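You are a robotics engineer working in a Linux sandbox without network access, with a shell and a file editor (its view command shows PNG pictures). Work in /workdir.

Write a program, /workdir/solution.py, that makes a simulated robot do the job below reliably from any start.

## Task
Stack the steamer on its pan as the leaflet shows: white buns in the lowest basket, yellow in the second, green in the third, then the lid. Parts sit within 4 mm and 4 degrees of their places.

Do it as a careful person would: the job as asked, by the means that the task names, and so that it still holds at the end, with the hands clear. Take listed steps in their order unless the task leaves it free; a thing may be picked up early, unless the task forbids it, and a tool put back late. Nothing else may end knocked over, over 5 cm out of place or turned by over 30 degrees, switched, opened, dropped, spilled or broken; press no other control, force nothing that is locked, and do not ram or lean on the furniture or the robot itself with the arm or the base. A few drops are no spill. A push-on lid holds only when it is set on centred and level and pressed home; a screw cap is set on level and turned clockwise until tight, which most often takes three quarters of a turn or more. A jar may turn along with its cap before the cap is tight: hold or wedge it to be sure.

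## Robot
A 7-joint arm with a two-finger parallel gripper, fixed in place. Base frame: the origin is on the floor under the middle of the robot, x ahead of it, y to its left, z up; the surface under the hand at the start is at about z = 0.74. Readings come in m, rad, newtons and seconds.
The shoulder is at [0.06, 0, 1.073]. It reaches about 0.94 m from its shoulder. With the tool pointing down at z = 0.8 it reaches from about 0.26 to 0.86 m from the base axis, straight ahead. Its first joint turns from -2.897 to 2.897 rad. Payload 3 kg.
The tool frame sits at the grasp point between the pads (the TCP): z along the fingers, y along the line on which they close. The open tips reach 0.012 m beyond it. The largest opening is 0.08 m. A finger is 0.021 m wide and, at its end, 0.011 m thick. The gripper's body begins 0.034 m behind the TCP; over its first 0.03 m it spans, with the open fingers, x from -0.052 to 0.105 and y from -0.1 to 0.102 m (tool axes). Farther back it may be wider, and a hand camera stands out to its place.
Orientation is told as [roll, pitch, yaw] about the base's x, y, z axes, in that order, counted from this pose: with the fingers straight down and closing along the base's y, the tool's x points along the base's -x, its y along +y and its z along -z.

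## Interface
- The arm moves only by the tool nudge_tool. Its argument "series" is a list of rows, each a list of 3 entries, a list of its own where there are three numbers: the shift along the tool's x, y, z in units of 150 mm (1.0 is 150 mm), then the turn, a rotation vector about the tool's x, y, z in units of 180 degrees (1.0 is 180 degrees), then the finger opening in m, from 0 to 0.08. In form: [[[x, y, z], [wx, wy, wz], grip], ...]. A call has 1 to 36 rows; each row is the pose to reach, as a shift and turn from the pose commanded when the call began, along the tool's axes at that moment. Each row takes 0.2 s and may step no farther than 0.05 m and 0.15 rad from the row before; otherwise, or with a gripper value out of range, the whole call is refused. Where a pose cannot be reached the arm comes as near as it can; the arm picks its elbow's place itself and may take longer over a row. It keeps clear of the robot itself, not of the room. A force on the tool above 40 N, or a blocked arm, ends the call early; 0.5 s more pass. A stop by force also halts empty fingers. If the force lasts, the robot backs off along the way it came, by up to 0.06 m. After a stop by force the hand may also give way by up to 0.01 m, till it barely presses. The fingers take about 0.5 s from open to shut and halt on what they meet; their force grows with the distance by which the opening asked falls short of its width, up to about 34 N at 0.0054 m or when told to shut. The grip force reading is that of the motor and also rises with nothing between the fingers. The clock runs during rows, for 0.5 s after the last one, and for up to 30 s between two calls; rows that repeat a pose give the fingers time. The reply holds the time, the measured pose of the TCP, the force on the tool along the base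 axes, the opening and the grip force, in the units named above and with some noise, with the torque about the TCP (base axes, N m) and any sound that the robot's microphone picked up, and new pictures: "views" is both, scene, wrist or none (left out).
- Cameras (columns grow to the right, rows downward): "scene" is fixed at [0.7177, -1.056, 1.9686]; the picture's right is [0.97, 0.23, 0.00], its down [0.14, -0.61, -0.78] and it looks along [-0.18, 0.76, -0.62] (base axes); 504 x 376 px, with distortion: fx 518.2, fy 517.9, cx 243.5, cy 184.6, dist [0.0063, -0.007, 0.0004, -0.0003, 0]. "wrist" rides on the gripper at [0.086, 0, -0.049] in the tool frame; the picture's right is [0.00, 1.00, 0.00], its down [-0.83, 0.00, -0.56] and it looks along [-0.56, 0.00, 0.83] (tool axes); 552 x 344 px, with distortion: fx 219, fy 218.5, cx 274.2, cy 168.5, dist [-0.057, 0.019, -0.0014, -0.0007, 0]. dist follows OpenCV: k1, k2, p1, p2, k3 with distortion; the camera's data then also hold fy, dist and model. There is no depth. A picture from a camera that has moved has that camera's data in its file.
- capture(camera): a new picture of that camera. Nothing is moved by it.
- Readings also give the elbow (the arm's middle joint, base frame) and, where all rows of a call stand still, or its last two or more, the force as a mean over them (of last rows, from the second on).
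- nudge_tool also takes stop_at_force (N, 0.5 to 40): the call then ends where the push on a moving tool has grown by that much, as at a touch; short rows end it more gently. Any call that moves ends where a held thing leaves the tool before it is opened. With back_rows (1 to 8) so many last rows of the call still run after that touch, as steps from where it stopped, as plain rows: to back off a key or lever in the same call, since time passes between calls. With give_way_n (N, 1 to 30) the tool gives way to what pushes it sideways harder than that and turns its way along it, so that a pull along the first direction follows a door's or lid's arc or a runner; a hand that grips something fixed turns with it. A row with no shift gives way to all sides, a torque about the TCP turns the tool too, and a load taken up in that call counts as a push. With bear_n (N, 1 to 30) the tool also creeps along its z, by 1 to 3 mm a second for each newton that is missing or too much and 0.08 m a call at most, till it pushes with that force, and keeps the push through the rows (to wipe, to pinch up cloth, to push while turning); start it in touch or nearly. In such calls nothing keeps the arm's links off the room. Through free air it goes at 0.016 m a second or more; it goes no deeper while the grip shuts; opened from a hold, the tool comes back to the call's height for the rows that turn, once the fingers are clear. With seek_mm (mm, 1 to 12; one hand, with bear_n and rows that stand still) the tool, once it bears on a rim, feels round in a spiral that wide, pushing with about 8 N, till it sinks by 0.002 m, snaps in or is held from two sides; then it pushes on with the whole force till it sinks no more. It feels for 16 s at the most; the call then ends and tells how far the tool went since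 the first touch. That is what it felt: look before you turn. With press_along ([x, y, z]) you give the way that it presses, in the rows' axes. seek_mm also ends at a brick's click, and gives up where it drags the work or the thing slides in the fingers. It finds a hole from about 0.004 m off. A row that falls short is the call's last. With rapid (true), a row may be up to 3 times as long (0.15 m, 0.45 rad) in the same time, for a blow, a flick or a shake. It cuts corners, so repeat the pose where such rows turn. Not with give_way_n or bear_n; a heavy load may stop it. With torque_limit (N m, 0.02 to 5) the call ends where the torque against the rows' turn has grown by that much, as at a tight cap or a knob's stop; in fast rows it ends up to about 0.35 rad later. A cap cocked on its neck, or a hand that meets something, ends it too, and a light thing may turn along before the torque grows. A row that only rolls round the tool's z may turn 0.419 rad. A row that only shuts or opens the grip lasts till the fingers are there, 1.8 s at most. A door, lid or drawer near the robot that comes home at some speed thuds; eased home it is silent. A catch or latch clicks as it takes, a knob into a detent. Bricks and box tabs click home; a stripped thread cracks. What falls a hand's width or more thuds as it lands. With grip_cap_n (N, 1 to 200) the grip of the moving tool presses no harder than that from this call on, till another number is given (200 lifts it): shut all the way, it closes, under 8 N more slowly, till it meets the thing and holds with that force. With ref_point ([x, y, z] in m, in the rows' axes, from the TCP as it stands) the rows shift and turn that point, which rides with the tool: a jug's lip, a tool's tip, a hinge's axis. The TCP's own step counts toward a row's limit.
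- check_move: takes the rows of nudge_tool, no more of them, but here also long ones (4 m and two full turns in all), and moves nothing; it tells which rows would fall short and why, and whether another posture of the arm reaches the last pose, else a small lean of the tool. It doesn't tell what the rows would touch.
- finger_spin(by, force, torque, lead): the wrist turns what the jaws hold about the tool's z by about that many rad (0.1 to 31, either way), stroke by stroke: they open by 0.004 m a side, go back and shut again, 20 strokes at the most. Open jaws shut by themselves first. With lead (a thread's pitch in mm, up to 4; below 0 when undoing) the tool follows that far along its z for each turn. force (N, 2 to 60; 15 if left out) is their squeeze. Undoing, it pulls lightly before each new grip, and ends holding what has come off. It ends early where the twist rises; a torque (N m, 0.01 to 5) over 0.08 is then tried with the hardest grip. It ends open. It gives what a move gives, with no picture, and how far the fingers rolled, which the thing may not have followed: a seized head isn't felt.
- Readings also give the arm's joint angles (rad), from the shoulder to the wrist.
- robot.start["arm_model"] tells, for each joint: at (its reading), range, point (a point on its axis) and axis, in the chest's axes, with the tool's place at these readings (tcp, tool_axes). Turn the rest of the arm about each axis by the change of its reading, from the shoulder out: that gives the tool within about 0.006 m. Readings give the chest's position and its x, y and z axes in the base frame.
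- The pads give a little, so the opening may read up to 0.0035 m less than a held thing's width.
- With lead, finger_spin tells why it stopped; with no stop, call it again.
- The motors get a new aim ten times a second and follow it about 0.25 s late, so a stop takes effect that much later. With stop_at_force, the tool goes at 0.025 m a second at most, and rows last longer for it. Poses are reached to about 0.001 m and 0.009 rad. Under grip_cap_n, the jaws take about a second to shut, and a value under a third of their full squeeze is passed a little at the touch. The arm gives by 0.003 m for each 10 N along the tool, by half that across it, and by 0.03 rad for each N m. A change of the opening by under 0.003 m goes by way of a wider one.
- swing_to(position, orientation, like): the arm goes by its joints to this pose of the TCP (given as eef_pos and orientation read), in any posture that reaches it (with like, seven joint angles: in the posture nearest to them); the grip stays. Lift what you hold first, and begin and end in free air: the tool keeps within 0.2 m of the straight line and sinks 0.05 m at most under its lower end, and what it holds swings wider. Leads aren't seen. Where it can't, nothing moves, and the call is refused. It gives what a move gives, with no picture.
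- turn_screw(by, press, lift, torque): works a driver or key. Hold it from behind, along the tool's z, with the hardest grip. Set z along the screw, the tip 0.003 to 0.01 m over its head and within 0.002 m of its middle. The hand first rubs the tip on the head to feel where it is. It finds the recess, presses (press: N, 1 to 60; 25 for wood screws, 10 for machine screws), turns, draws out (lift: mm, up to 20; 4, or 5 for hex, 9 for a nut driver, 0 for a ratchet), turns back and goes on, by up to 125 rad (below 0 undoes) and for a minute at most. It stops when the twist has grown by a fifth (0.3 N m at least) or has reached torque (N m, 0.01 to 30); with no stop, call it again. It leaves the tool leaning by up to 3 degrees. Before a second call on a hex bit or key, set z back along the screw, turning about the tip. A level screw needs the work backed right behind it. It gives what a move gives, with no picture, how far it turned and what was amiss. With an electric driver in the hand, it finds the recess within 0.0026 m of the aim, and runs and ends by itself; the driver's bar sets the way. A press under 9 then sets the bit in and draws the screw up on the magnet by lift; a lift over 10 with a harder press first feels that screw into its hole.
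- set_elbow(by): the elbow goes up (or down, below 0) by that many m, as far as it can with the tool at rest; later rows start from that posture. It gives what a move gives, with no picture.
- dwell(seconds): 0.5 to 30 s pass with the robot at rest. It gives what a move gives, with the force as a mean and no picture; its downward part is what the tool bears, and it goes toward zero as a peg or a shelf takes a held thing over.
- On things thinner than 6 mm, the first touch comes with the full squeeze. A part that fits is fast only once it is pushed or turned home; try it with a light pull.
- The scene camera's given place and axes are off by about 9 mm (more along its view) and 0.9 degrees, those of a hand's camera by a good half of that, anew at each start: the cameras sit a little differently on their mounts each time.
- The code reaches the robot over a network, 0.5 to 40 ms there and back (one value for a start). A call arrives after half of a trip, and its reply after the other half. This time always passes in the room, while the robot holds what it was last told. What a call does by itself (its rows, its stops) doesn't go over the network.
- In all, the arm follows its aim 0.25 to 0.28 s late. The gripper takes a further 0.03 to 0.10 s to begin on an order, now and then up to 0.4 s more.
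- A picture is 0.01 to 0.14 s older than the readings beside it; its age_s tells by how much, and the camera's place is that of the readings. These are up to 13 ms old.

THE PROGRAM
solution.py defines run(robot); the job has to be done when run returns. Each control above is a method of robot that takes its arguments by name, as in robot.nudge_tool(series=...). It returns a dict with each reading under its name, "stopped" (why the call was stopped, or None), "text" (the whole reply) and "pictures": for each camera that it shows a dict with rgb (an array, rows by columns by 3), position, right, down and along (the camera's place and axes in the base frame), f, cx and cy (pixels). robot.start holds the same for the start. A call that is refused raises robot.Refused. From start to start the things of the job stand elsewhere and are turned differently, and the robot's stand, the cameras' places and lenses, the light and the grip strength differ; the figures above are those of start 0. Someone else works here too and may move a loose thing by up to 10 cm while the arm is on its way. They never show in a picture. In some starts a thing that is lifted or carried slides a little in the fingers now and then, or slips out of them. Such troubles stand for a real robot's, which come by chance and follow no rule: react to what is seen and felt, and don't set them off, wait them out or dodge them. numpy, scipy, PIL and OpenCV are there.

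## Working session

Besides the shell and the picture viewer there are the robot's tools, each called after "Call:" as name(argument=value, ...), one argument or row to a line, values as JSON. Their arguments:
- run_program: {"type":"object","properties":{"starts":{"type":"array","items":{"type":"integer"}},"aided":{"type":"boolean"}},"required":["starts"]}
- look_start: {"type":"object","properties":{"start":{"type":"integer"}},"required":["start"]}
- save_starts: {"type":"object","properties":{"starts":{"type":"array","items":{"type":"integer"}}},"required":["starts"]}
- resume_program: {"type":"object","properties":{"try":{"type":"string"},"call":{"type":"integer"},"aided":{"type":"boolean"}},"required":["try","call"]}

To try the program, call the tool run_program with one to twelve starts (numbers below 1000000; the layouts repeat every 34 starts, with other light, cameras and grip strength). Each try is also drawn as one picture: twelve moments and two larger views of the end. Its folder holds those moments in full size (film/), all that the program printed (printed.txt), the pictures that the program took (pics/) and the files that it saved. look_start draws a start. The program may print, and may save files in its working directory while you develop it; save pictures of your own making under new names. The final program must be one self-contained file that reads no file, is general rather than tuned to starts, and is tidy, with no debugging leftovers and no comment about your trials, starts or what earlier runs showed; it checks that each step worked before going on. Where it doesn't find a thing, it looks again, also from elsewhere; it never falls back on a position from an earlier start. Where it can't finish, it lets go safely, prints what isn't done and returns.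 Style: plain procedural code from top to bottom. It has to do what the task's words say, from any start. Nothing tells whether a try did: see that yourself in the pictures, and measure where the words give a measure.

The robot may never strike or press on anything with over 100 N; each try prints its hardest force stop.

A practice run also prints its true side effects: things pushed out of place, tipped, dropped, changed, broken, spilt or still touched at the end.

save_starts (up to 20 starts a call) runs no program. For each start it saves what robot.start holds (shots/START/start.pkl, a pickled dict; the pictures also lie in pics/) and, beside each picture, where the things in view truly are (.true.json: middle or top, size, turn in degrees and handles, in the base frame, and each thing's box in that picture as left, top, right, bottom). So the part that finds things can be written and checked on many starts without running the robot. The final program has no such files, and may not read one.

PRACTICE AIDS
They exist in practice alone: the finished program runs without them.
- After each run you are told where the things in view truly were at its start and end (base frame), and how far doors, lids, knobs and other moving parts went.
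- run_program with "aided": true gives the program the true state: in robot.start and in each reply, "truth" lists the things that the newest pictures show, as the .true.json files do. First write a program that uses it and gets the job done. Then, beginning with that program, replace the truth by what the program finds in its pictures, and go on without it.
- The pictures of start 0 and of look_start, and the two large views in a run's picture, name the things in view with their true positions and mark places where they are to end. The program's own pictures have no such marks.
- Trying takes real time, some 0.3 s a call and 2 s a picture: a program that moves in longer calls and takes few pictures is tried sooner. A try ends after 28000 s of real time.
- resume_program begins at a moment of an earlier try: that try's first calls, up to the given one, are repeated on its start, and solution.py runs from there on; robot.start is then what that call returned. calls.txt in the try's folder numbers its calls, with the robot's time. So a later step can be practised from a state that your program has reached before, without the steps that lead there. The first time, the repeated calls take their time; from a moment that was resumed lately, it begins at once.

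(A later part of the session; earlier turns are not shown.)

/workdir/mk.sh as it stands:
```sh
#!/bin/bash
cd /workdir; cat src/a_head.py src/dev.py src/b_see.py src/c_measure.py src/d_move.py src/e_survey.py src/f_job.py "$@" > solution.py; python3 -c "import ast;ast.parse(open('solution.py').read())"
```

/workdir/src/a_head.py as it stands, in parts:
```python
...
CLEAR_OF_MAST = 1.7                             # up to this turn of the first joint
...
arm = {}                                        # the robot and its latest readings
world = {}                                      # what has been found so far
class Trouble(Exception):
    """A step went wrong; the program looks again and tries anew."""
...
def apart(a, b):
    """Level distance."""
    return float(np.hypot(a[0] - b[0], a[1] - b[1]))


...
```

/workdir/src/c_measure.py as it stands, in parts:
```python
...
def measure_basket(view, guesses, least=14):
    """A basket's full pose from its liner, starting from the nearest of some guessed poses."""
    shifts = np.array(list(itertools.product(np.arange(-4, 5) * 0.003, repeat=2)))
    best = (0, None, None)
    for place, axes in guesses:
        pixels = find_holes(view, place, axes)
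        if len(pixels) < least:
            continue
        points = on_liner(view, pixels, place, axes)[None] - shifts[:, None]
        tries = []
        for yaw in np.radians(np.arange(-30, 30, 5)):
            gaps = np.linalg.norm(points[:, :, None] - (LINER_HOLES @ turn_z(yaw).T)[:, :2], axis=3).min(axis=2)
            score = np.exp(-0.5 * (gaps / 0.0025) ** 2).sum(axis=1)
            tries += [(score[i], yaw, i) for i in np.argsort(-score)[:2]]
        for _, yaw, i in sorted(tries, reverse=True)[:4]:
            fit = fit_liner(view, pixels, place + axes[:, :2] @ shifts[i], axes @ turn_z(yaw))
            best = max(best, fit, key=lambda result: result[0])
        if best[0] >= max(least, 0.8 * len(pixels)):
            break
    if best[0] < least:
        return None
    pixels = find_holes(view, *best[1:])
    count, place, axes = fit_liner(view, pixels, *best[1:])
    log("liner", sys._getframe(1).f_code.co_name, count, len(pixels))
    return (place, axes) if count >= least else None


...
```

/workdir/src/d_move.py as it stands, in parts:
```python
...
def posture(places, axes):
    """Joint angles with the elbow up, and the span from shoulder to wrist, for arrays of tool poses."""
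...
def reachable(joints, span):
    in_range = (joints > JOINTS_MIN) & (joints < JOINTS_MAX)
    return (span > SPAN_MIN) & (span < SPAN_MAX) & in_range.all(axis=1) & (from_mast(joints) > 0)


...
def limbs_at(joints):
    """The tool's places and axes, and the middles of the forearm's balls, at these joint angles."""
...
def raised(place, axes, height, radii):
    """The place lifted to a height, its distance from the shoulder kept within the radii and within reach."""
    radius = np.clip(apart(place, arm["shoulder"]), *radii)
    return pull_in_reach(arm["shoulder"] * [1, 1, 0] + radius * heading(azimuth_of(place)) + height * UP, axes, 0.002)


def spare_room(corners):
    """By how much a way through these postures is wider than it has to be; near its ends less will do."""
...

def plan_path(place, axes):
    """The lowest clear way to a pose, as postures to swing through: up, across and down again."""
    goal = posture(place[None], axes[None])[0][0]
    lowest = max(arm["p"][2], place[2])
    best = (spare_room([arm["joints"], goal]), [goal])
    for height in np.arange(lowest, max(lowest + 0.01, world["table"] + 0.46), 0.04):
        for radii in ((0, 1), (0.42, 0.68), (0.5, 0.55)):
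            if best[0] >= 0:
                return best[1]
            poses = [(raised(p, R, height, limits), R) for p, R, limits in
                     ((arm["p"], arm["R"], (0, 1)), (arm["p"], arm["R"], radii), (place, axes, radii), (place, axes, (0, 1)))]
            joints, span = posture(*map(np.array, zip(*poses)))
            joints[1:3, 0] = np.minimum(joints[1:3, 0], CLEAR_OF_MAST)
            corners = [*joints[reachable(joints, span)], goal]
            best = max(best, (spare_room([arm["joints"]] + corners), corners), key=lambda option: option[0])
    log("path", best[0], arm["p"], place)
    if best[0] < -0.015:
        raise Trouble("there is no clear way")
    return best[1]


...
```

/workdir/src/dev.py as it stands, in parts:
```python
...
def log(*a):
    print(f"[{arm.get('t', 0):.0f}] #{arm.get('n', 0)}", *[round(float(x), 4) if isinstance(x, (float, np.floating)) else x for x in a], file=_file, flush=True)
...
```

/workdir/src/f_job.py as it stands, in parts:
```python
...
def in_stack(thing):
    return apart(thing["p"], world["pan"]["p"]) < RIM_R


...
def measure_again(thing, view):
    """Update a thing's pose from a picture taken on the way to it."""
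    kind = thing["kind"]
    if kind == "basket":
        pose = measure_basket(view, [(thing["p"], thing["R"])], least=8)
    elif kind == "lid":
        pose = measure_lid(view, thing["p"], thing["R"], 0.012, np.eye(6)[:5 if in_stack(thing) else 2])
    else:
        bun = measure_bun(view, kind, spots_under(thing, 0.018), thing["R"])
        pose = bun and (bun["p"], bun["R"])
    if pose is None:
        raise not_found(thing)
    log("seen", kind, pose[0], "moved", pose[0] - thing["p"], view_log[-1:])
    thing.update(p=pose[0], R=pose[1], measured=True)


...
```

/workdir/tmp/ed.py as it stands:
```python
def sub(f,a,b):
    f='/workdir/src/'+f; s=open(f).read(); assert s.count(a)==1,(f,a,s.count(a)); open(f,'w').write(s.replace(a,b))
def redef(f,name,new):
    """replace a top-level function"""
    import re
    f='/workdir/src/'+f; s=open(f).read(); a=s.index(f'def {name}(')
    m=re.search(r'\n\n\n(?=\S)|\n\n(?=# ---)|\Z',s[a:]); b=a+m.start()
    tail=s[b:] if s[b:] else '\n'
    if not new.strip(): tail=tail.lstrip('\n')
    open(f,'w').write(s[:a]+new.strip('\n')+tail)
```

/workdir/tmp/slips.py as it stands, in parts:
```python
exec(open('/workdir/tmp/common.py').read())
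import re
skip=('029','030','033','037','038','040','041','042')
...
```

```bash
cd /workdir && sed -i 's/^import re/import re, os/' tmp/slips.py; python3 tmp/slips.py 2>&1 | cut -c1-170 | head -70
```

```text
021_start0 basket ['put', 'add_basket'] dt 3.4 h 0.126 lvl 0.001 | went ('0.037', 'z0.766', 0)
022_start36 basket ['take', 'add_basket'] dt 3.8 h 0.072 lvl 0.000 | went ('0.069', 'z0.766', 0)
022_start46 yellow bun ['take', 'add_bun'] dt 4.4 h 0.070 lvl 0.001 | went ('0.082', 'z0.756', 180)
022_start46 yellow bun ['put', 'add_bun'] dt 5.6 h 0.181 lvl 0.001 | went ('0.179', 'z0.835', 15)
031_start77 yellow bun ['put', 'add_bun'] dt 8.2 h 0.184 lvl 0.236 | went ('0.001', 'z0.872', 0)
031_start77 yellow bun ['take', 'add_bun'] dt 4.0 h 0.021 lvl 0.001 | went ('0.008', 'z0.872', 0)
039_start140 basket ['take', 'add_basket'] dt 3.7 h 0.070 lvl 0.001 | went ('0.080', 'z0.766', 0)
039_start152 lid ['put', 'add_lid'] dt 6.9 h 0.269 lvl 0.187 | went ('0.168', 'z0.763', 0)
039_start153 white bun ['take', 'add_bun'] dt 5.4 h 0.069 lvl 0.000 | went ('0.017', 'z0.756', 0)
039_start153 green bun ['put', 'add_bun'] dt 6.8 h 0.262 lvl 0.000 | went ('0.268', 'z0.759', 127)
039_start153 green bun ['take', 'add_bun'] dt 3.5 h 0.021 lvl 0.001 | went ('0.007', 'z0.756', 0)
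043_start198 yellow bun ['take', 'add_bun'] dt 5.5 h 0.071 lvl 0.001 | went ('0.029', 'z0.756', 0)
043_start198 green bun ['put', 'add_bun'] dt 6.3 h 0.226 lvl 0.001 | went ('0.186', 'z0.756', 152)
36 tries
```

```bash
cd /workdir && python3 - <<'EOF'
import sys; sys.path.insert(0,'tmp')
from ed import *
redef('d_move.py','plan_path','''def ways_to(place, axes, goal):
    """Ways to a pose as postures to pass through, the lowest first. A load stays low while there is room."""
    def postures(poses):
        joints, span = posture(*map(np.array, zip(*poses)))
        if len(poses) > 2:
            joints[1:-1, 0] = np.minimum(joints[1:-1, 0], CLEAR_OF_MAST)
        return [*joints[reachable(joints, span)], goal]

    for rest in (0.18, 0.24, 0.3):
        if arm["held"] and place[2] > arm["p"][2] + 0.03 and apart(place, arm["p"]) > rest + 0.04:
            (p,), (R,), _ = limbs_at(goal + (arm["joints"] - goal)[None] * rest / apart(place, arm["p"]))
            yield postures([(np.r_[p[:2], height], R) for height in (arm["p"][2] + 0.012, place[2] + 0.005)])
    yield [goal]
    lowest = max(arm["p"][2], place[2])
    for height in np.arange(lowest, max(lowest + 0.01, world["table"] + 0.46), 0.04):
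        for radii in ((0, 1), (0.42, 0.68), (0.5, 0.55)):
            yield postures([(raised(p, R, height, limits), R) for p, R, limits in (
                (arm["p"], arm["R"], (0, 1)), (arm["p"], arm["R"], radii), (place, axes, radii), (place, axes, (0, 1)))])


def plan_path(place, axes):
    """The first way to a pose that is clear, or else the widest."""
    best = (-np.inf, None)
    for i, corners in enumerate(ways_to(place, axes, posture(place[None], axes[None])[0][0])):
        best = max(best, (spare_room([arm["joints"]] + corners), corners), key=lambda option: option[0])
        if best[0] >= 0:
            break
    if arm["held"] and apart(place, arm["p"]) > 0.05: log("way", i, best[0], apart(place, arm["p"]), limbs_at(np.array(corners))[0].round(3).tolist())
    if best[0] < -0.015:
        raise Trouble("there is no clear way")
    return best[1]
''')
sub('c_measure.py','''    return (place, axes) if count >= least else None''','''    return (place, axes) if count >= max(least, 0.55 * len(pixels)) else None''')
sub('f_job.py','''        pose = measure_basket(view, [(thing["p"], thing["R"])], least=8)
    elif''','''        pose = measure_basket(view, [(thing["p"], thing["R"])], least=8 if in_stack(thing) else 14)
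    elif''')
EOF
./mk.sh; python3 tmp/lint.py; cat tmp/common.py | head -40; cat tmp/inj2.py
```

```text
undefined RESUME in run
unused ['copy', 'run', 'time']
OFFLINE=1
import sys,glob,pickle,time,json; sys.path.insert(0,'/workdir/tmp')
from truth import truth
exec(''.join(open('/workdir/src/'+f).read() for f in ('a_head.py','dev.py','b_see.py','c_measure.py','d_move.py','e_survey.py','f_job.py')))
arm["shoulder"]=np.array([0.06,0,1.073]); arm["failed"]=[]
world.update(mount=np.zeros(6), table=0.74, pan=None, tray=None, leaflet=None, loose=[], stack=[], laid=[], spots=[], missed=[], blocked=[], stalls=0)
GAINS={}; world['gains']=np.ones(3,np.float32)
def pic(run,n):
    if run not in GAINS:
        first=[k for k in nums(run) if k>0][0]; GAINS[run]=white_balance({'rgb':cv2.imread(f'/workdir/runs/{run}/pics/{first:03d}_wrist.png')[...,::-1]})
    world['gains']=GAINS[run]
    d=json.load(open(f'/workdir/runs/{run}/pics/{n:03d}_wrist.json')); d['rgb']=cv2.imread(f'/workdir/runs/{run}/pics/{n:03d}_wrist.png')[...,::-1].copy(); return d
def V(run,n,op=0.08):
    p=pic(run,n); A=np.array([p[k] for k in ("right","down","along")]).T@np.array([[0, 1, 0], [-CAMERA_ALONG[2], 0, CAMERA_ALONG[0]], CAMERA_ALONG]); v=make_view(p,np.array(p["position"])-A@CAMERA_AT,op); return v
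def nums(run): return sorted(int(f.split('/')[-1][:-10]) for f in glob.glob(f'/workdir/runs/{run}/pics/*_wrist.png'))
def calib(run):
    import re
    l=[l for l in open(f'/workdir/runs/{run}/printed.txt') if 'calibration' in l][-1]
    x=np.array(l.split('[')[2].split(']')[0].split(),float); world.update(mount=x[:6],table=x[8]); return x
def rec(run):
    f=open(f'/workdir/runs/{run}/record.pkl','rb'); out=[]
    while True:
        try: out.append(pickle.load(f))
        except EOFError: break
    caps=[r for r in out if r['name']=='capture']; files=sorted((int(f.split('/')[-1].split('_')[0]),f) for f in glob.glob(f'/workdir/runs/{run}/pics/*.png') if not f.split('/')[-1].startswith('000'))
    files=files[max(len(files)-len(caps),0):]
    for r,(n,f) in zip(caps,files): r['pic']=n; r['cam']=f[-9:-4]
    return out
def things(r):
    t=r['reply'].get('truth') or []
    return t['things'] if isinstance(t,dict) else t
def restore(r):
    arm["failed"]=[]
    arm.update(r['arm']); world.update(r['world'])
def RV(run,r):
    restore(r); p=pic(run,r['pic']); v=make_view(p,r['arm']['p'],r['arm']['width']); return v


_put = put
PLAN = {}
def put(place, axes):
    if not PLAN:
        rng = np.random.default_rng(int(abs(world["pan"]["p"][0]) * 1e6))
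        PLAN["made"] = 1
        if rng.random() < 0.5: PLAN["basket", int(rng.integers(3))] = rng.uniform(0.15, 0.9)
        else: PLAN["lid", 3] = rng.uniform(0.15, 0.9)
        for _ in range(3):
            level = int(rng.integers(3))
            PLAN[COLOURS[level], level + 1, int(rng.integers(1, 4))] = rng.uniform(0.15, 0.95)
        log("PLAN", PLAN)
    kind = arm["held"]["kind"]
    key = (kind, len(world["stack"])) + ((still_needed(kind),) if kind in COLOURS else ())
    if key in PLAN and in_stack({"p": place}):
        share = PLAN.pop(key)
        tool, pose = held_at(place, axes)
        corners = [arm["joints"]] + plan_path(pull_in_reach(tool + 0.065 * UP, pose, margin=0.001), pose)
        joints = np.concatenate([np.linspace(a, b, 30)[1:] for a, b in zip(corners, corners[1:])])
        places, poses, _ = limbs_at(joints)
        way = np.r_[0, np.cumsum(np.linalg.norm(np.diff(places, axis=0), axis=1))]
        end = int(np.searchsorted(way, share * way[-1]))
        for i in [i for i in range(end) if i % 29 in (14, 28)] + [end]:
            swing(places[i], poses[i], joints[i])
        log("DROP", kind, arm["p"], "stack", world["pan"]["p"], len(world["stack"]))
        arm["held"] = None
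        set_grip(openings_for(kind)[0])
        arm["robot"].dwell(seconds=1); arm["robot"].capture(camera="wrist")
        raise Trouble(f"test drop of {kind}")
    return _put(place, axes)
```

Call:
run_program(
  starts=[153,198,46,77,140,152,36,31],
  aided=true,
)

```text
start 153: the program ran to its end; ended at 775 s after 480 calls; force stops 0; side effects: none; picture: runs/044_start153/film.png
truly, at the start (base frame, m): steamer pan middle [0.244, 0.457, 0.775], turned -2.0 degrees; steamer basket middle [0.044, 0.418, 0.766], turned -1.0 degrees; white bun middle [0.394, 0.365, 0.756], turned 88.0 degrees; white bun middle [0.637, 0.575, 0.756], turned 169.0 degrees; white bun middle [0.535, 0.62, 0.76], turned 100.0 degrees; steamer basket middle [-0.24, 0.494, 0.766], turned 127.0 degrees; yellow bun middle [0.641, 0.448, 0.756], turned 11.0 degrees; yellow bun middle [0.505, 0.542, 0.76], turned 32.0 degrees; yellow bun middle [0.423, 0.624, 0.76], turned 179.0 degrees; steamer basket middle [0.023, 0.656, 0.766], turned 82.0 degrees; green bun middle [0.501, 0.375, 0.756], turned 45.0 degrees; green bun middle [0.466, 0.465, 0.76], turned -10.0 degrees; green bun middle [0.455, 0.714, 0.756], turned -57.0 degrees; woven lid middle [0.245, 0.681, 0.763], turned 2.0 degrees
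truly, at the end (base frame, m): steamer pan middle [0.244, 0.457, 0.775], turned -2.0 degrees; steamer basket middle [0.245, 0.457, 0.828], turned -2.0 degrees; steamer basket middle [0.244, 0.457, 0.916], turned -2.0 degrees; steamer basket middle [0.245, 0.457, 0.872], turned 178.0 degrees; woven lid middle [0.244, 0.457, 0.957], turned -2.0 degrees
Looking again: the green bun slipped out.
Looking again: the green bun slipped out.
The steamer is stacked.

start 198: the program ran to its end; ended at 734 s after 448 calls; force stops 0; side effects: none; picture: runs/044_start198/film.png
truly, at the start (base frame, m): steamer pan middle [0.35, 0.447, 0.775], turned -44.0 degrees; steamer basket middle [0.169, 0.553, 0.766], turned -48.0 degrees; white bun middle [0.437, 0.225, 0.756], turned 75.0 degrees; white bun middle [0.719, 0.234, 0.756], turned 108.0 degrees; white bun middle [0.642, 0.509, 0.756], turned 118.0 degrees; steamer basket middle [0.037, 0.799, 0.766], turned 29.0 degrees; yellow bun middle [0.566, 0.098, 0.756], turned 90.0 degrees; yellow bun middle [0.631, 0.347, 0.76], turned -29.0 degrees; yellow bun middle [0.591, 0.416, 0.76], turned -171.0 degrees; steamer basket middle [0.28, 0.715, 0.766], turned 45.0 degrees; green bun middle [0.535, 0.279, 0.76], turned -98.0 degrees; green bun middle [0.385, 0.283, 0.756], turned -141.0 degrees; green bun middle [0.751, 0.406, 0.756], turned 167.0 degrees; woven lid middle [0.498, 0.591, 0.763], turned -47.0 degrees; bun tray middle [0.576, 0.343, 0.746], turned -45.0 degrees
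truly, at the end (base frame, m): steamer pan middle [0.35, 0.447, 0.775], turned -44.0 degrees; steamer basket middle [0.351, 0.446, 0.828], turned -44.0 degrees; steamer basket middle [0.349, 0.447, 0.916], turned -44.0 degrees; steamer basket middle [0.35, 0.447, 0.872], turned -44.0 degrees; woven lid middle [0.35, 0.447, 0.957], turned -44.0 degrees
truly, parts that move: light switch rocker turns from -7 (shut) to 7 (open) degrees: -7 at the start, -7 to -7 on the way, -7 at the end
The steamer is stacked.

start 46: the program ran to its end; ended at 766 s after 462 calls; force stops 0; side effects: none; picture: runs/044_start46/film.png
truly, at the start (base frame, m): steamer pan middle [0.233, 0.386, 0.775], turned 3.0 degrees; steamer basket middle [0.046, 0.39, 0.766], turned -2.0 degrees; white bun middle [0.407, 0.321, 0.756], turned 114.0 degrees; white bun middle [0.415, 0.512, 0.76], turned -102.0 degrees; white bun middle [0.356, 0.66, 0.756], turned 166.0 degrees; steamer basket middle [-0.204, 0.459, 0.766], turned -141.0 degrees; yellow bun middle [0.38, 0.419, 0.76], turned -164.0 degrees; yellow bun middle [0.632, 0.327, 0.756], turned 158.0 degrees; yellow bun middle [0.418, 0.583, 0.76], turned 74.0 degrees; steamer basket middle [0.024, 0.584, 0.766], turned 84.0 degrees; green bun middle [0.493, 0.299, 0.756], turned 37.0 degrees; green bun middle [0.53, 0.577, 0.76], turned -104.0 degrees; green bun middle [0.478, 0.67, 0.756], turned 151.0 degrees; woven lid middle [0.227, 0.609, 0.763], turned -6.0 degrees
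truly, at the end (base frame, m): steamer pan middle [0.233, 0.386, 0.775], turned 3.0 degrees; steamer basket middle [0.233, 0.387, 0.828], turned 3.0 degrees; steamer basket middle [0.233, 0.386, 0.916], turned -177.0 degrees; steamer basket middle [0.233, 0.386, 0.872], turned 3.0 degrees; woven lid middle [0.233, 0.386, 0.957], turned 4.0 degrees
Looking again: the green bun slipped out.
The steamer is stacked.

start 77: the program ran to its end; ended at 818 s after 507 calls; force stops 0; side effects: none; picture: runs/044_start77/film.png
truly, at the start (base frame, m): steamer pan middle [0.29, 0.399, 0.775], turned -5.0 degrees; steamer basket middle [0.077, 0.36, 0.766], turned 8.0 degrees; white bun middle [0.445, 0.43, 0.76], turned 0.0 degrees; white bun middle [0.674, 0.422, 0.756], turned -168.0 degrees; white bun middle [0.585, 0.57, 0.76], turned 100.0 degrees; steamer basket middle [-0.168, 0.533, 0.766], turned 59.0 degrees; yellow bun middle [0.516, 0.326, 0.756], turned -28.0 degrees; yellow bun middle [0.473, 0.665, 0.756], turned -165.0 degrees; yellow bun middle [0.445, 0.57, 0.76], turned 117.0 degrees; steamer basket middle [0.084, 0.568, 0.766], turned 78.0 degrees; green bun middle [0.609, 0.324, 0.756], turned 146.0 degrees; green bun middle [0.53, 0.445, 0.76], turned 3.0 degrees; green bun middle [0.566, 0.707, 0.756], turned -164.0 degrees; woven lid middle [0.282, 0.617, 0.763], turned 0.0 degrees
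truly, at the end (base frame, m): steamer pan middle [0.29, 0.399, 0.775], turned -5.0 degrees; steamer basket middle [0.29, 0.399, 0.828], turned -5.0 degrees; steamer basket middle [0.29, 0.399, 0.916], turned -6.0 degrees; steamer basket middle [0.29, 0.4, 0.872], turned -5.0 degrees; woven lid middle [0.29, 0.399, 0.957], turned -5.0 degrees
Looking again: the fingers met something on the way to the basket.
The steamer is stacked.

start 140: the program ran to its end; ended at 853 s after 507 calls; force stops 0; side effects: none; picture: runs/044_start140/film.png
truly, at the start (base frame, m): steamer pan middle [0.29, 0.383, 0.775], turned -2.0 degrees; steamer basket middle [0.06, 0.395, 0.766], turned 10.0 degrees; white bun middle [0.44, 0.41, 0.76], turned 0.0 degrees; white bun middle [0.51, 0.479, 0.76], turned 50.0 degrees; white bun middle [0.585, 0.563, 0.76], turned 151.0 degrees; steamer basket middle [-0.17, 0.541, 0.766], turned -131.0 degrees; yellow bun middle [0.566, 0.396, 0.76], turned 59.0 degrees; yellow bun middle [0.648, 0.478, 0.756], turned 120.0 degrees; yellow bun middle [0.545, 0.664, 0.756], turned 76.0 degrees; steamer basket middle [0.064, 0.608, 0.766], turned 177.0 degrees; green bun middle [0.466, 0.308, 0.756], turned -54.0 degrees; green bun middle [0.625, 0.679, 0.756], turned -110.0 degrees; green bun middle [0.492, 0.554, 0.76], turned 1.0 degrees; woven lid middle [0.269, 0.604, 0.763], turned -7.0 degrees
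truly, at the end (base frame, m): steamer pan middle [0.29, 0.383, 0.775], turned -2.0 degrees; steamer basket middle [0.29, 0.383, 0.828], turned -2.0 degrees; steamer basket middle [0.291, 0.383, 0.916], turned 178.0 degrees; steamer basket middle [0.291, 0.383, 0.872], turned 178.0 degrees; woven lid middle [0.29, 0.383, 0.957], turned -1.0 degrees
Looking again: the basket is not where it was.
The steamer is stacked.

start 152: the program ran to its end; ended at 1403 s after 805 calls; force stops 0; side effects: none; picture: runs/044_start152/film.png
truly, at the start (base frame, m): steamer pan middle [0.19, 0.433, 0.775], turned -44.0 degrees; steamer basket middle [0.058, 0.567, 0.766], turned -42.0 degrees; white bun middle [0.336, 0.343, 0.76], turned -45.0 degrees; white bun middle [0.621, 0.412, 0.756], turned -169.0 degrees; white bun middle [0.436, 0.445, 0.76], turned 136.0 degrees; steamer basket middle [-0.103, 0.684, 0.766], turned -54.0 degrees; yellow bun middle [0.415, 0.248, 0.76], turned 175.0 degrees; yellow bun middle [0.265, 0.276, 0.756], turned 62.0 degrees; yellow bun middle [0.545, 0.459, 0.756], turned -55.0 degrees; steamer basket middle [0.191, 0.725, 0.766], turned 39.0 degrees; green bun middle [0.563, 0.208, 0.756], turned -51.0 degrees; green bun middle [0.352, 0.19, 0.756], turned 57.0 degrees; green bun middle [0.484, 0.392, 0.76], turned 89.0 degrees; woven lid middle [0.356, 0.592, 0.763], turned -53.0 degrees; bun tray middle [0.435, 0.343, 0.746], turned -45.0 degrees; leaflet middle [0.527, 0.714, 0.873], turned -43.0 degrees
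truly, at the end (base frame, m): steamer pan middle [0.19, 0.433, 0.775], turned -44.0 degrees; steamer basket middle [0.19, 0.434, 0.828], turned -44.0 degrees; white bun middle [0.215, 0.46, 0.828], turned 91.0 degrees; white bun middle [0.156, 0.442, 0.828], turned -151.0 degrees; white bun middle [0.597, 0.456, 0.759], turned -114.0 degrees; steamer basket middle [-0.103, 0.684, 0.766], turned -54.0 degrees; yellow bun middle [0.415, 0.248, 0.76], turned 175.0 degrees; yellow bun middle [0.265, 0.276, 0.756], turned 62.0 degrees; yellow bun middle [0.544, 0.461, 0.756], turned -53.0 degrees; steamer basket middle [0.191, 0.725, 0.766], turned 39.0 degrees; green bun middle [0.563, 0.208, 0.756], turned -51.0 degrees; green bun middle [0.352, 0.19, 0.756], turned 57.0 degrees; green bun middle [0.484, 0.392, 0.76], turned 89.0 degrees; woven lid middle [0.356, 0.592, 0.763], turned -53.0 degrees; bun tray middle [0.435, 0.343, 0.746], turned -45.0 degrees
truly, parts that move: light switch rocker turns from -7 (shut) to 7 (open) degrees: -7 at the start, -7 to -7 on the way, -7 at the end
Looking again: the fingers missed the white bun.
Looking again: the white bun slipped out.
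Looking again: the white bun does not go down.
Looking again: the white bun does not go down.
Looking again: the white bun is not where it was.
Looking again: the white bun is not where it was.
Looking again: the white bun is not where it was.
Looking again: the white bun is not where it was.
Looking again: the white bun is not where it was.
Looking again: the white bun is not where it was.
Looking again: the white bun is not where it was.
Not done. Not in place: 2 basket(s), 1 lid(s), 3 green bun(s), 3 yellow bun(s), 1 white bun(s).

start 36: the program ran to its end; ended at 757 s after 463 calls; force stops 0; side effects: none; picture: runs/044_start36/film.png
truly, at the start (base frame, m): steamer pan middle [0.293, 0.384, 0.775], turned -1.0 degrees; steamer basket middle [0.081, 0.374, 0.766], turned -11.0 degrees; white bun middle [0.429, 0.329, 0.756], turned 117.0 degrees; white bun middle [0.53, 0.331, 0.756], turned 174.0 degrees; white bun middle [0.585, 0.57, 0.76], turned 100.0 degrees; steamer basket middle [-0.213, 0.43, 0.766], turned -86.0 degrees; yellow bun middle [0.6, 0.418, 0.76], turned 50.0 degrees; yellow bun middle [0.685, 0.537, 0.756], turned -59.0 degrees; yellow bun middle [0.489, 0.573, 0.76], turned 148.0 degrees; steamer basket middle [0.082, 0.585, 0.766], turned 83.0 degrees; green bun middle [0.625, 0.318, 0.756], turned 178.0 degrees; green bun middle [0.504, 0.432, 0.76], turned -92.0 degrees; green bun middle [0.451, 0.668, 0.756], turned 51.0 degrees; woven lid middle [0.301, 0.601, 0.763], turned -8.0 degrees; bun tray middle [0.515, 0.5, 0.746], turned 0.0 degrees
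truly, at the end (base frame, m): steamer pan middle [0.293, 0.384, 0.775], turned -1.0 degrees; steamer basket middle [0.293, 0.384, 0.828], turned -2.0 degrees; steamer basket middle [0.293, 0.384, 0.916], turned 179.0 degrees; steamer basket middle [0.293, 0.384, 0.872], turned -1.0 degrees; woven lid middle [0.293, 0.384, 0.957], turned -1.0 degrees
Looking again: the basket slipped out.
The steamer is stacked.

start 31: the program ran to its end; ended at 1108 s after 680 calls; force stops 0; side effects: none; picture: runs/044_start31/film.png
truly, at the start (base frame, m): steamer pan middle [0.552, 0.085, 0.775], turned -45.0 degrees; steamer basket middle [0.396, 0.199, 0.766], turned -49.0 degrees; white bun middle [0.676, -0.018, 0.76], turned 158.0 degrees; white bun middle [0.803, 0.016, 0.76], turned 16.0 degrees; white bun middle [0.911, 0.111, 0.756], turned 61.0 degrees; steamer basket middle [0.305, 0.466, 0.766], turned 151.0 degrees; yellow bun middle [0.705, -0.166, 0.756], turned 101.0 degrees; yellow bun middle [0.937, -0.116, 0.756], turned -63.0 degrees; yellow bun middle [0.893, 0.001, 0.76], turned -42.0 degrees; steamer basket middle [0.56, 0.365, 0.766], turned 37.0 degrees; green bun middle [0.809, -0.239, 0.756], turned 79.0 degrees; green bun middle [0.601, -0.079, 0.756], turned 10.0 degrees; green bun middle [0.826, 0.177, 0.756], turned -173.0 degrees; woven lid middle [0.706, 0.237, 0.763], turned -45.0 degrees
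truly, at the end (base frame, m): steamer pan middle [0.552, 0.085, 0.775], turned -45.0 degrees; steamer basket middle [0.552, 0.085, 0.828], turned -45.0 degrees; steamer basket middle [0.305, 0.466, 0.766], turned 151.0 degrees; yellow bun middle [0.705, -0.166, 0.756], turned 101.0 degrees; yellow bun middle [0.405, 0.307, 0.756], turned -93.0 degrees; yellow bun middle [0.893, 0.001, 0.76], turned -42.0 degrees; steamer basket middle [0.552, 0.085, 0.872], turned -45.0 degrees; green bun middle [0.809, -0.239, 0.756], turned 79.0 degrees; green bun middle [0.601, -0.079, 0.756], turned 10.0 degrees; green bun middle [0.826, 0.177, 0.756], turned -173.0 degrees; woven lid middle [0.706, 0.237, 0.763], turned -45.0 degrees
Looking again: the yellow bun is not where it was.
Looking again: the yellow bun is not where it was.
Looking again: the yellow bun is not where it was.
Looking again: the yellow bun is not where it was.
Looking again: the yellow bun is not where it was.
Looking again: the yellow bun is not where it was.
Looking again: the yellow bun is not where it was.
Looking again: the yellow bun is not where it was.
Looking again: the yellow bun is not where it was.
Looking again: the yellow bun is not where it was.
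Looking again: the yellow bun is not where it was.
Looking again: the yellow bun is not where it was.
Looking again: the yellow bun is not where it was.
Looking again: the yellow bun is not where it was.
Not done. Not in place: 1 basket(s), 1 lid(s), 3 green bun(s), 3 yellow bun(s).
```

```bash
cd /workdir && grep -v "liner\|inspect\| pan \|others" runs/044_start31/log.txt | awk -F'[][]' '$2>300 && $2<640' | cut -c1-200 | head -60
```

```text
[307] #185 shadow [2.9872 6.9561]
[307] #185 grip yellow 2.9872 [-0.0023  0.0009  0.0233] -20.0 40.107 0.066
[327] #191 seen yellow [ 0.9365 -0.1156  0.7402] moved [0.0027 0.0004 0.    ] [(1.0, 0.44)]
[327] #191 grip yellow 2.7605 [-0.0023  0.0009  0.0233] -20.0 40.107 0.066
[329] #194 seen yellow [ 0.9365 -0.1158  0.7402] moved [ 0.0001 -0.0002  0.    ] [(1.0, 0.47)]
[336] #197 closed 0.0461 [0.     0.0001 0.0004]
[336] #199 gripped [-0.      0.0001 -0.    ] 0.9333
[340] #201 aside 3.3596 [0.4049 0.3071 0.7402] 0.0
[340] #201 way 4 0.005 0.6799 [[0.934, -0.116, 0.873], [0.934, -0.116, 0.873], [0.403, 0.309, 0.873], [0.403, 0.309, 0.873], [0.403, 0.309, 0.829]]
[354] #209 stopped stopped in row 6: the force on the tool changed by as much as was asked; the commanded pos [0.4033 0.3089 0.7638] [-0.4, 0.0, 0.1] 2
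[354] #209 touch [-0.     -0.0001 -0.0001]
[368] #220 stitches None 37.2165
[368] #220 grip basket 1.6752 [0.0615 0.0411 0.039 ] -56.25 0.0 0.036
[371] #223 seen basket [0.5602 0.3649 0.7402] moved [-0.0002 -0.0001 -0.0001] [(1.0, 0.47)]
[377] #226 closed 0.0114 [ 0.0001 -0.0004  0.0001]
[381] #228 way 2 0.005 0.3669 [[0.612, 0.369, 0.861], [0.612, 0.369, 0.955], [0.624, 0.07, 0.95]]
[386] #233 held basket [ 0.0003 -0.0003  0.0006] [ 0.245  -0.5938  0.1051]
[395] #237 stopped stopped in row 6: the force on the tool changed by as much as was asked; the commanded pos [0.6242 0.0706 0.8852] [-0.5, 0.1, 0.2] 2
[395] #237 touch [0.     0.0005 0.0001]
[404] #244 placed basket [0.0001 0.0003 0.0001] 0.006
[404] #244 grip yellow 3.3956 [ 0.0021 -0.0056  0.022 ] -70.0 0.0 0.066
[411] #249 TROUBLE the yellow bun is not where it was
[444] #276 loose basket(0.307,0.464)0.92 lid(0.705,0.236)1.00 green(0.600,-0.080)1.00 green(0.806,-0.240)1.00 green(0.823,0.175)1.00 yellow(0.704,-0.165)1.00 yellow(0.894,0.001)0.67 yellow(0.405,0.307
[444] #276 grip yellow 3.3986 [-0.0021 -0.0056  0.022 ] -110.0 0.0 0.066
[458] #281 TROUBLE the yellow bun is not where it was
[492] #308 loose basket(0.307,0.463)0.63 lid(0.705,0.236)0.96 green(0.600,-0.080)1.00 green(0.823,0.174)1.00 green(0.807,-0.240)1.00 yellow(0.703,-0.166)1.00 yellow(0.893,0.000)1.00 yellow(0.406,0.306
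[492] #308 grip yellow 3.382 [-0.0021 -0.0056  0.022 ] -110.0 0.0 0.066
[512] #314 TROUBLE the yellow bun is not where it was
[550] #341 loose basket(0.306,0.465)0.90 lid(0.706,0.235)0.99 green(0.600,-0.081)1.00 green(0.823,0.174)1.00 green(0.806,-0.240)1.00 yellow(0.702,-0.165)1.00 yellow(0.893,0.002)1.00 yellow(0.406,0.307
[550] #341 grip yellow 3.3997 [-0.0021 -0.0056  0.022 ] -110.0 0.0 0.066
[569] #347 TROUBLE the yellow bun is not where it was
[604] #374 loose basket(0.307,0.464)0.91 lid(0.705,0.235)1.00 green(0.600,-0.080)1.00 green(0.805,-0.239)1.00 green(0.823,0.174)1.00 yellow(0.703,-0.165)1.00 yellow(0.893,0.002)1.00 yellow(0.405,0.307
[604] #374 grip yellow 3.4048 [-0.0021 -0.0056  0.022 ] -110.0 0.0 0.066
[620] #380 TROUBLE the yellow bun is not where it was
```

```bash
cd /workdir && grep -v "liner\|inspect\| pan \|others" runs/044_start152/log.txt | awk -F'[][]' '$2>190' | sed 's/stopped in row.*commanded pos//; s/basket([^ ]* //g; s/green([^ ]* //g; s/yellow([^ ]* //g' | cut -c1-190 | head -120
```

```text
[197] #113 closed 0.0 [-0.0004  0.0004 -0.0005]
[198] #114 TROUBLE the fingers missed the white bun
[230] #141 loose lid(0.356,0.591)1.00 white(0.435,0.400)1.00 white(0.621,0.411)1.00
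[230] #141 grip white 4.1102 [-0.0052 -0.003   0.022 ] -150.0 0.0 0.066
[248] #145 seen white [0.4339 0.4004 0.7438] moved [-0.0006  0.0007  0.    ] [(0.94, 0.35)]
[254] #148 closed 0.0454 [0.0002 0.0005 0.0006]
[256] #150 gripped [ 0.0001  0.0007 -0.    ] 0.641
[259] #152 put cost 1.5951
[259] #152 way 5 0.005 0.2724 [[0.429, 0.397, 0.94], [0.429, 0.397, 0.94], [0.16, 0.441, 0.94], [0.16, 0.441, 0.94], [0.16, 0.441, 0.9]]
[264] #156 stopped the held thing left the tool; the commanded pose is now the measured one [0.18   0.4447 0.9413] [-1.8, 0.5, 1.1] None
[264] #156 TROUBLE the white bun slipped out
[296] #183 loose white(0.223,0.463)9.00 white(0.143,0.446)9.00 lid(0.356,0.591)1.00 white(0.622,0.411)1.00
[296] #183 grip white 8.9974 [-0.008  -0.0067  0.022 ] -140.0 0.0 0.055
[312] #187 seen white [0.2232 0.4633 0.8122] moved [0.0001 0.0005 0.    ] [(0.93, 0.37)]
[317] #191 stopped  [0.2166 0.4573 0.8417] [0.0, 0.5, -0.1] 4
[321] #193 closed 0.0463 [-0.0022 -0.0003  0.001 ]
[322] #195 gripped [0.0008 0.001  0.    ] 0.7674
[326] #197 put cost 1.032
[334] #202 stopped  [0.2067 0.4521 0.8353] [1.3, -0.3, 0.2] 2
[334] #202 touch [ 0.0003 -0.0002  0.0001]
[343] #209 grip white 3.9433 [0.0054 0.0045 0.0213] -140.0 5.7296 0.066
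[357] #214 seen white [0.6209 0.4122 0.7398] moved [-0.0007  0.0009  0.    ] [(0.97, 0.5)]
[363] #217 closed 0.0469 [-0.0004  0.0002  0.0003]
[364] #219 gripped [-0.0001  0.0011 -0.    ] 0.5909
[368] #221 put cost 1.4895
[368] #221 way 0 0.0033 0.4661 [[0.329, 0.5, 0.844], [0.329, 0.5, 0.904], [0.161, 0.441, 0.899]]
[377] #228 stopped  [0.1612 0.4407 0.8729] [0.4, -0.9, 0.5] 3
[378] #231 stopped  [0.1615 0.4409 0.8729] [0.3, -0.6, 1.0] 3
[378] #231 touch [ 0.0007 -0.0002  0.0391]
[384] #237 stopped  [0.1617 0.441  0.8729] [0.5, -0.5, 1.7] 3
[385] #240 stopped  [0.1619 0.4412 0.8729] [0.5, 0.1, 0.6] 3
[385] #240 touch [0.0011 0.0001 0.0391]
[387] #241 TROUBLE the white bun does not go down
[387] #241 aside 2.0861 [0.0582 0.5666 0.7398] 0.0
[387] #241 way 1 0.0037 0.1575 [[0.161, 0.441, 0.923], [0.161, 0.441, 0.923], [0.065, 0.565, 0.923], [0.065, 0.565, 0.923], [0.065, 0.565, 0.826]]
[397] #248 stopped  [0.0644 0.5662 0.7616] [0.4, -0.2, -0.5] 2
[397] #248 touch [-0.0006  0.0009  0.0002]
[434] #278 loose lid(0.357,0.591)1.00 white(0.058,0.568)0.99 white(-0.064,0.385)0.27
[434] #278 grip white 3.8621 [-0.    -0.006  0.022] -90.0 0.0 0.066
[449] #282 seen white [0.0575 0.5675 0.7398] moved [-0.0001 -0.0009  0.    ] [(1.0, 0.28)]
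[456] #285 closed 0.0464 [-0.0012 -0.0012  0.0003]
[458] #287 gripped [-0.004  0.     0.   ] 0.0
[461] #289 put cost 1.4054
[461] #289 way 4 0.002 0.159 [[0.058, 0.562, 0.94], [0.058, 0.562, 0.94], [0.161, 0.441, 0.94], [0.161, 0.441, 0.94], [0.161, 0.441, 0.9]]
[469] #296 stopped  [0.1608 0.441  0.8736] [1.5, 0.1, 1.5] 3
[470] #299 stopped  [0.1609 0.4417 0.8736] [1.0, -0.4, 0.0] 3
[470] #299 touch [-0.0002  0.0007  0.0391]
[476] #305 stopped  [0.161  0.4403 0.8738] [0.3, -0.1, 0.7] 3
[477] #308 stopped  [0.1613 0.4411 0.8737] [0.8, -0.1, 0.9] 3
[477] #308 touch [0.0002 0.0001 0.0392]
[479] #309 TROUBLE the white bun does not go down
[479] #309 aside 1.6621 [0.0582 0.5666 0.7398] 0.0
[479] #309 way 1 0.002 0.1572 [[0.161, 0.44, 0.924], [0.161, 0.44, 0.924], [0.065, 0.565, 0.924], [0.065, 0.565, 0.924], [0.065, 0.565, 0.827]]
[491] #316 stopped  [0.0643 0.5654 0.762 ] [0.2, -0.3, 0.0] 2
[491] #316 touch [-0.001   0.0001 -0.0001]
[529] #346 loose white(0.141,0.447)9.00 lid(0.356,0.591)1.00 white(0.056,0.566)0.99
[529] #346 grip white 11.6738 [-0.0134 -0.002   0.0102] 14.5083 129.287 0.055
[546] #350 seen white [0.1411 0.4471 0.8427] moved [-0.0002 -0.0002  0.    ] [(0.75, 0.0, 0.72, 152, 105, 0.78, 35, -75)]
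[556] #353 closed 0.0467 [-0.0004  0.0003 -0.0002]
[557] #355 gripped [ 0.0039 -0.0005  0.0017] 0.5306
[561] #357 put cost inf
[561] #357 aside 10.6594 [0.6198 0.4009 0.7646] 95.1878
[561] #357 way 1 0.005 0.4639 [[0.158, 0.445, 0.91], [0.158, 0.445, 0.91], [0.621, 0.413, 0.911], [0.621, 0.413, 0.911], [0.621, 0.414, 0.843]]
[580] #364 stopped  [0.6225 0.4117 0.7767] [0.1, 0.2, 0.6] 2
[580] #364 touch [ 0.0016 -0.0005  0.    ]
[588] #368 grip white 7.8064 [ 0.0081 -0.      0.0239] -0.0 11.4592 0.066
[597] #374 seen white [0.0564 0.5659 0.7398] moved [ 0.0001 -0.0006  0.    ] [(1.0, 0.39)]
[604] #377 closed 0.0456 [ 0.0013 -0.0009  0.0003]
[605] #379 gripped [0.0003 0.0014 0.0001] 0.4889
[609] #381 put cost 1.67
[609] #381 way 1 0.0001 0.1592 [[0.065, 0.566, 0.901], [0.065, 0.566, 0.901], [0.164, 0.441, 0.901], [0.164, 0.441, 0.901], [0.164, 0.441, 0.901]]
[618] #387 stopped  [0.1642 0.4398 0.8365] [-0.3, 0.3, 1.1] 2
[618] #387 touch [ 0.0007 -0.0011  0.0001]
[628] #394 grip white 5.4443 [-0.0054 -0.0045  0.0213] -140.0 5.7296 0.055
[638] #397 seen white [0.2164 0.46   0.8122] moved [0.0003 0.0023 0.    ] [(0.79, 0.35)]
[638] #397 grip white 5.5623 [-0.0054 -0.0045  0.0213] -140.0 5.7296 0.055
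[643] #400 seen white [0.2164 0.4602 0.8122] moved [0.     0.0002 0.    ] [(0.79, 0.37)]
[650] #403 closed 0.0467 [ 0.001  -0.0017 -0.0012]
[651] #405 gripped [ 0.0006 -0.0019 -0.0001] 0.6667
[654] #407 put cost 1.363
[662] #412 stopped  [0.21   0.4535 0.8323] [0.3, 0.1, 1.1] 2
[662] #412 touch [ 0.    -0.001 -0.   ]
[672] #419 grip white 3.7197 [0.0061 0.0035 0.0213] -150.0 5.7296 0.066
[680] #422 TROUBLE the white bun is not where it was
[718] #448 loose lid(0.356,0.591)1.00 white(0.629,0.449)1.00
[718] #448 grip white 3.6692 [0.0039 0.0046 0.022 ] -130.0 0.0 0.066
[732] #452 seen white [0.6173 0.4389 0.7686] moved [-0.0121 -0.0099  0.0288] [(0.38, 0.11, 0.74, 152, 60, 0.88, 122, 45)]
[732] #452 grip white 4.8668 [-0.0066  0.      0.0085] 0.0 110.5408 0.066
[740] #455 seen white [0.6171 0.439  0.7686] moved [-0.0002  0.0001  0.    ] [(1.0, 0.0)]
[747] #458 closed 0.0462 [ 0.     -0.     -0.0007]
[748] #460 gripped [-0.0009 -0.0001 -0.0002] 0.7143
[752] #462 put cost inf
[752] #462 aside 9.1559 [0.6208 0.4009 0.7623] 81.9017
[770] #467 stopped  [0.6211 0.4084 0.7673] [-0.9, -0.3, 0.3] 2
[770] #467 touch [ 0.0003  0.0002 -0.0015]
[777] #471 grip white 3.7065 [-0.0045  0.0054  0.0213] -50.0 5.7296 0.066
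[784] #474 seen white [0.6198 0.43   0.7708] moved [-0.001   0.0182  0.031 ] [(0.35, 0.09, 0.88, 180, 0)]
[784] #474 grip white 1.9728 [-0.001  -0.0054  0.0066] 80.0 128.4338 0.066
[796] #480 seen white [0.6198 0.4287 0.7708] moved [-0.0001 -0.0013  0.    ] [(0.94, 0.0)]
[802] #483 closed 0.0471 [0.0007 0.0003 0.0003]
[804] #485 gripped [0.0004 0.0019 0.0005] 0.4091
[807] #487 put cost inf
[807] #487 aside 11.1756 [0.6208 0.401  0.7654] 99.9325
[829] #492 stopped  [0.6211 0.4081 0.7709] [-0.1, 0.0, -0.1] 2
[829] #492 touch [ 0.0003 -0.0001  0.0014]
[836] #496 grip white 3.698 [-0.0045  0.0054  0.0213] -50.0 5.7296 0.066
[841] #499 TROUBLE the white bun is not where it was
[880] #527 loose lid(0.356,0.591)1.00 white(0.626,0.445)1.00
[880] #527 grip white 3.4981 [0.0045 0.0054 0.0213] -130.0 5.7296 0.066
[893] #530 seen white [0.6246 0.4498 0.7703] moved [-0.0016  0.0047  0.0305] [(0.33, 0.11, 1.0, 152, -105)]
[893] #530 grip white 3.2321 [-0.0065  0.      0.0084] 0.0 111.893 0.055
[903] #537 seen white [0.6245 0.4504 0.7703] moved [-0.0001  0.0006  0.    ] [(1.0, 0.0)]
[910] #540 closed 0.0467 [ 0.0005 -0.0004 -0.0002]
[911] #542 gripped [0.0001 0.0005 0.0001] 0.5238
[914] #544 put cost inf
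[914] #544 aside 9.6628 [0.6208 0.4009 0.7625] 83.4215
[933] #549 stopped  [0.6222 0.4086 0.7711] [0.6, -0.4, -0.8] 2
[933] #549 touch [ 0.0014 -0.0001  0.001 ]
[940] #553 grip white 3.7111 [-0.0045  0.0054  0.0213] -50.0 5.7296 0.066
[946] #556 TROUBLE the white bun is not where it was
```

```bash
cd /workdir && cat tmp/mm.py | head -20; python3 tmp/mm.py 044_start31:249 044_start31:281 044_start31:314 044_start152:422 044_start152:499 044_start152:556 2>&1 | tail -3
```

```text
exec(open('tmp/common.py').read())
ims=[];C={}
for a in sys.argv[1:]:
    d,n=a.split(':'); R=C.setdefault(d,None) or rec(d); C[d]=R; r=[r for r in R if r['n']==int(n)][0]
    im=cv2.imread(f'runs/{d}/pics/{r["pic"]:03d}_{r["cam"]}.png'); im=cv2.resize(im,(552,344)); cv2.putText(im,a,(5,20),0,0.6,(0,0,255),2); ims.append(im)
c=2 if len(ims)<=4 else 3
while len(ims)%c: ims.append(ims[0]*0)
cv2.imwrite('tmp/a.png',np.vstack([np.hstack(ims[i:i+c]) for i in range(0,len(ims),c)]))
```

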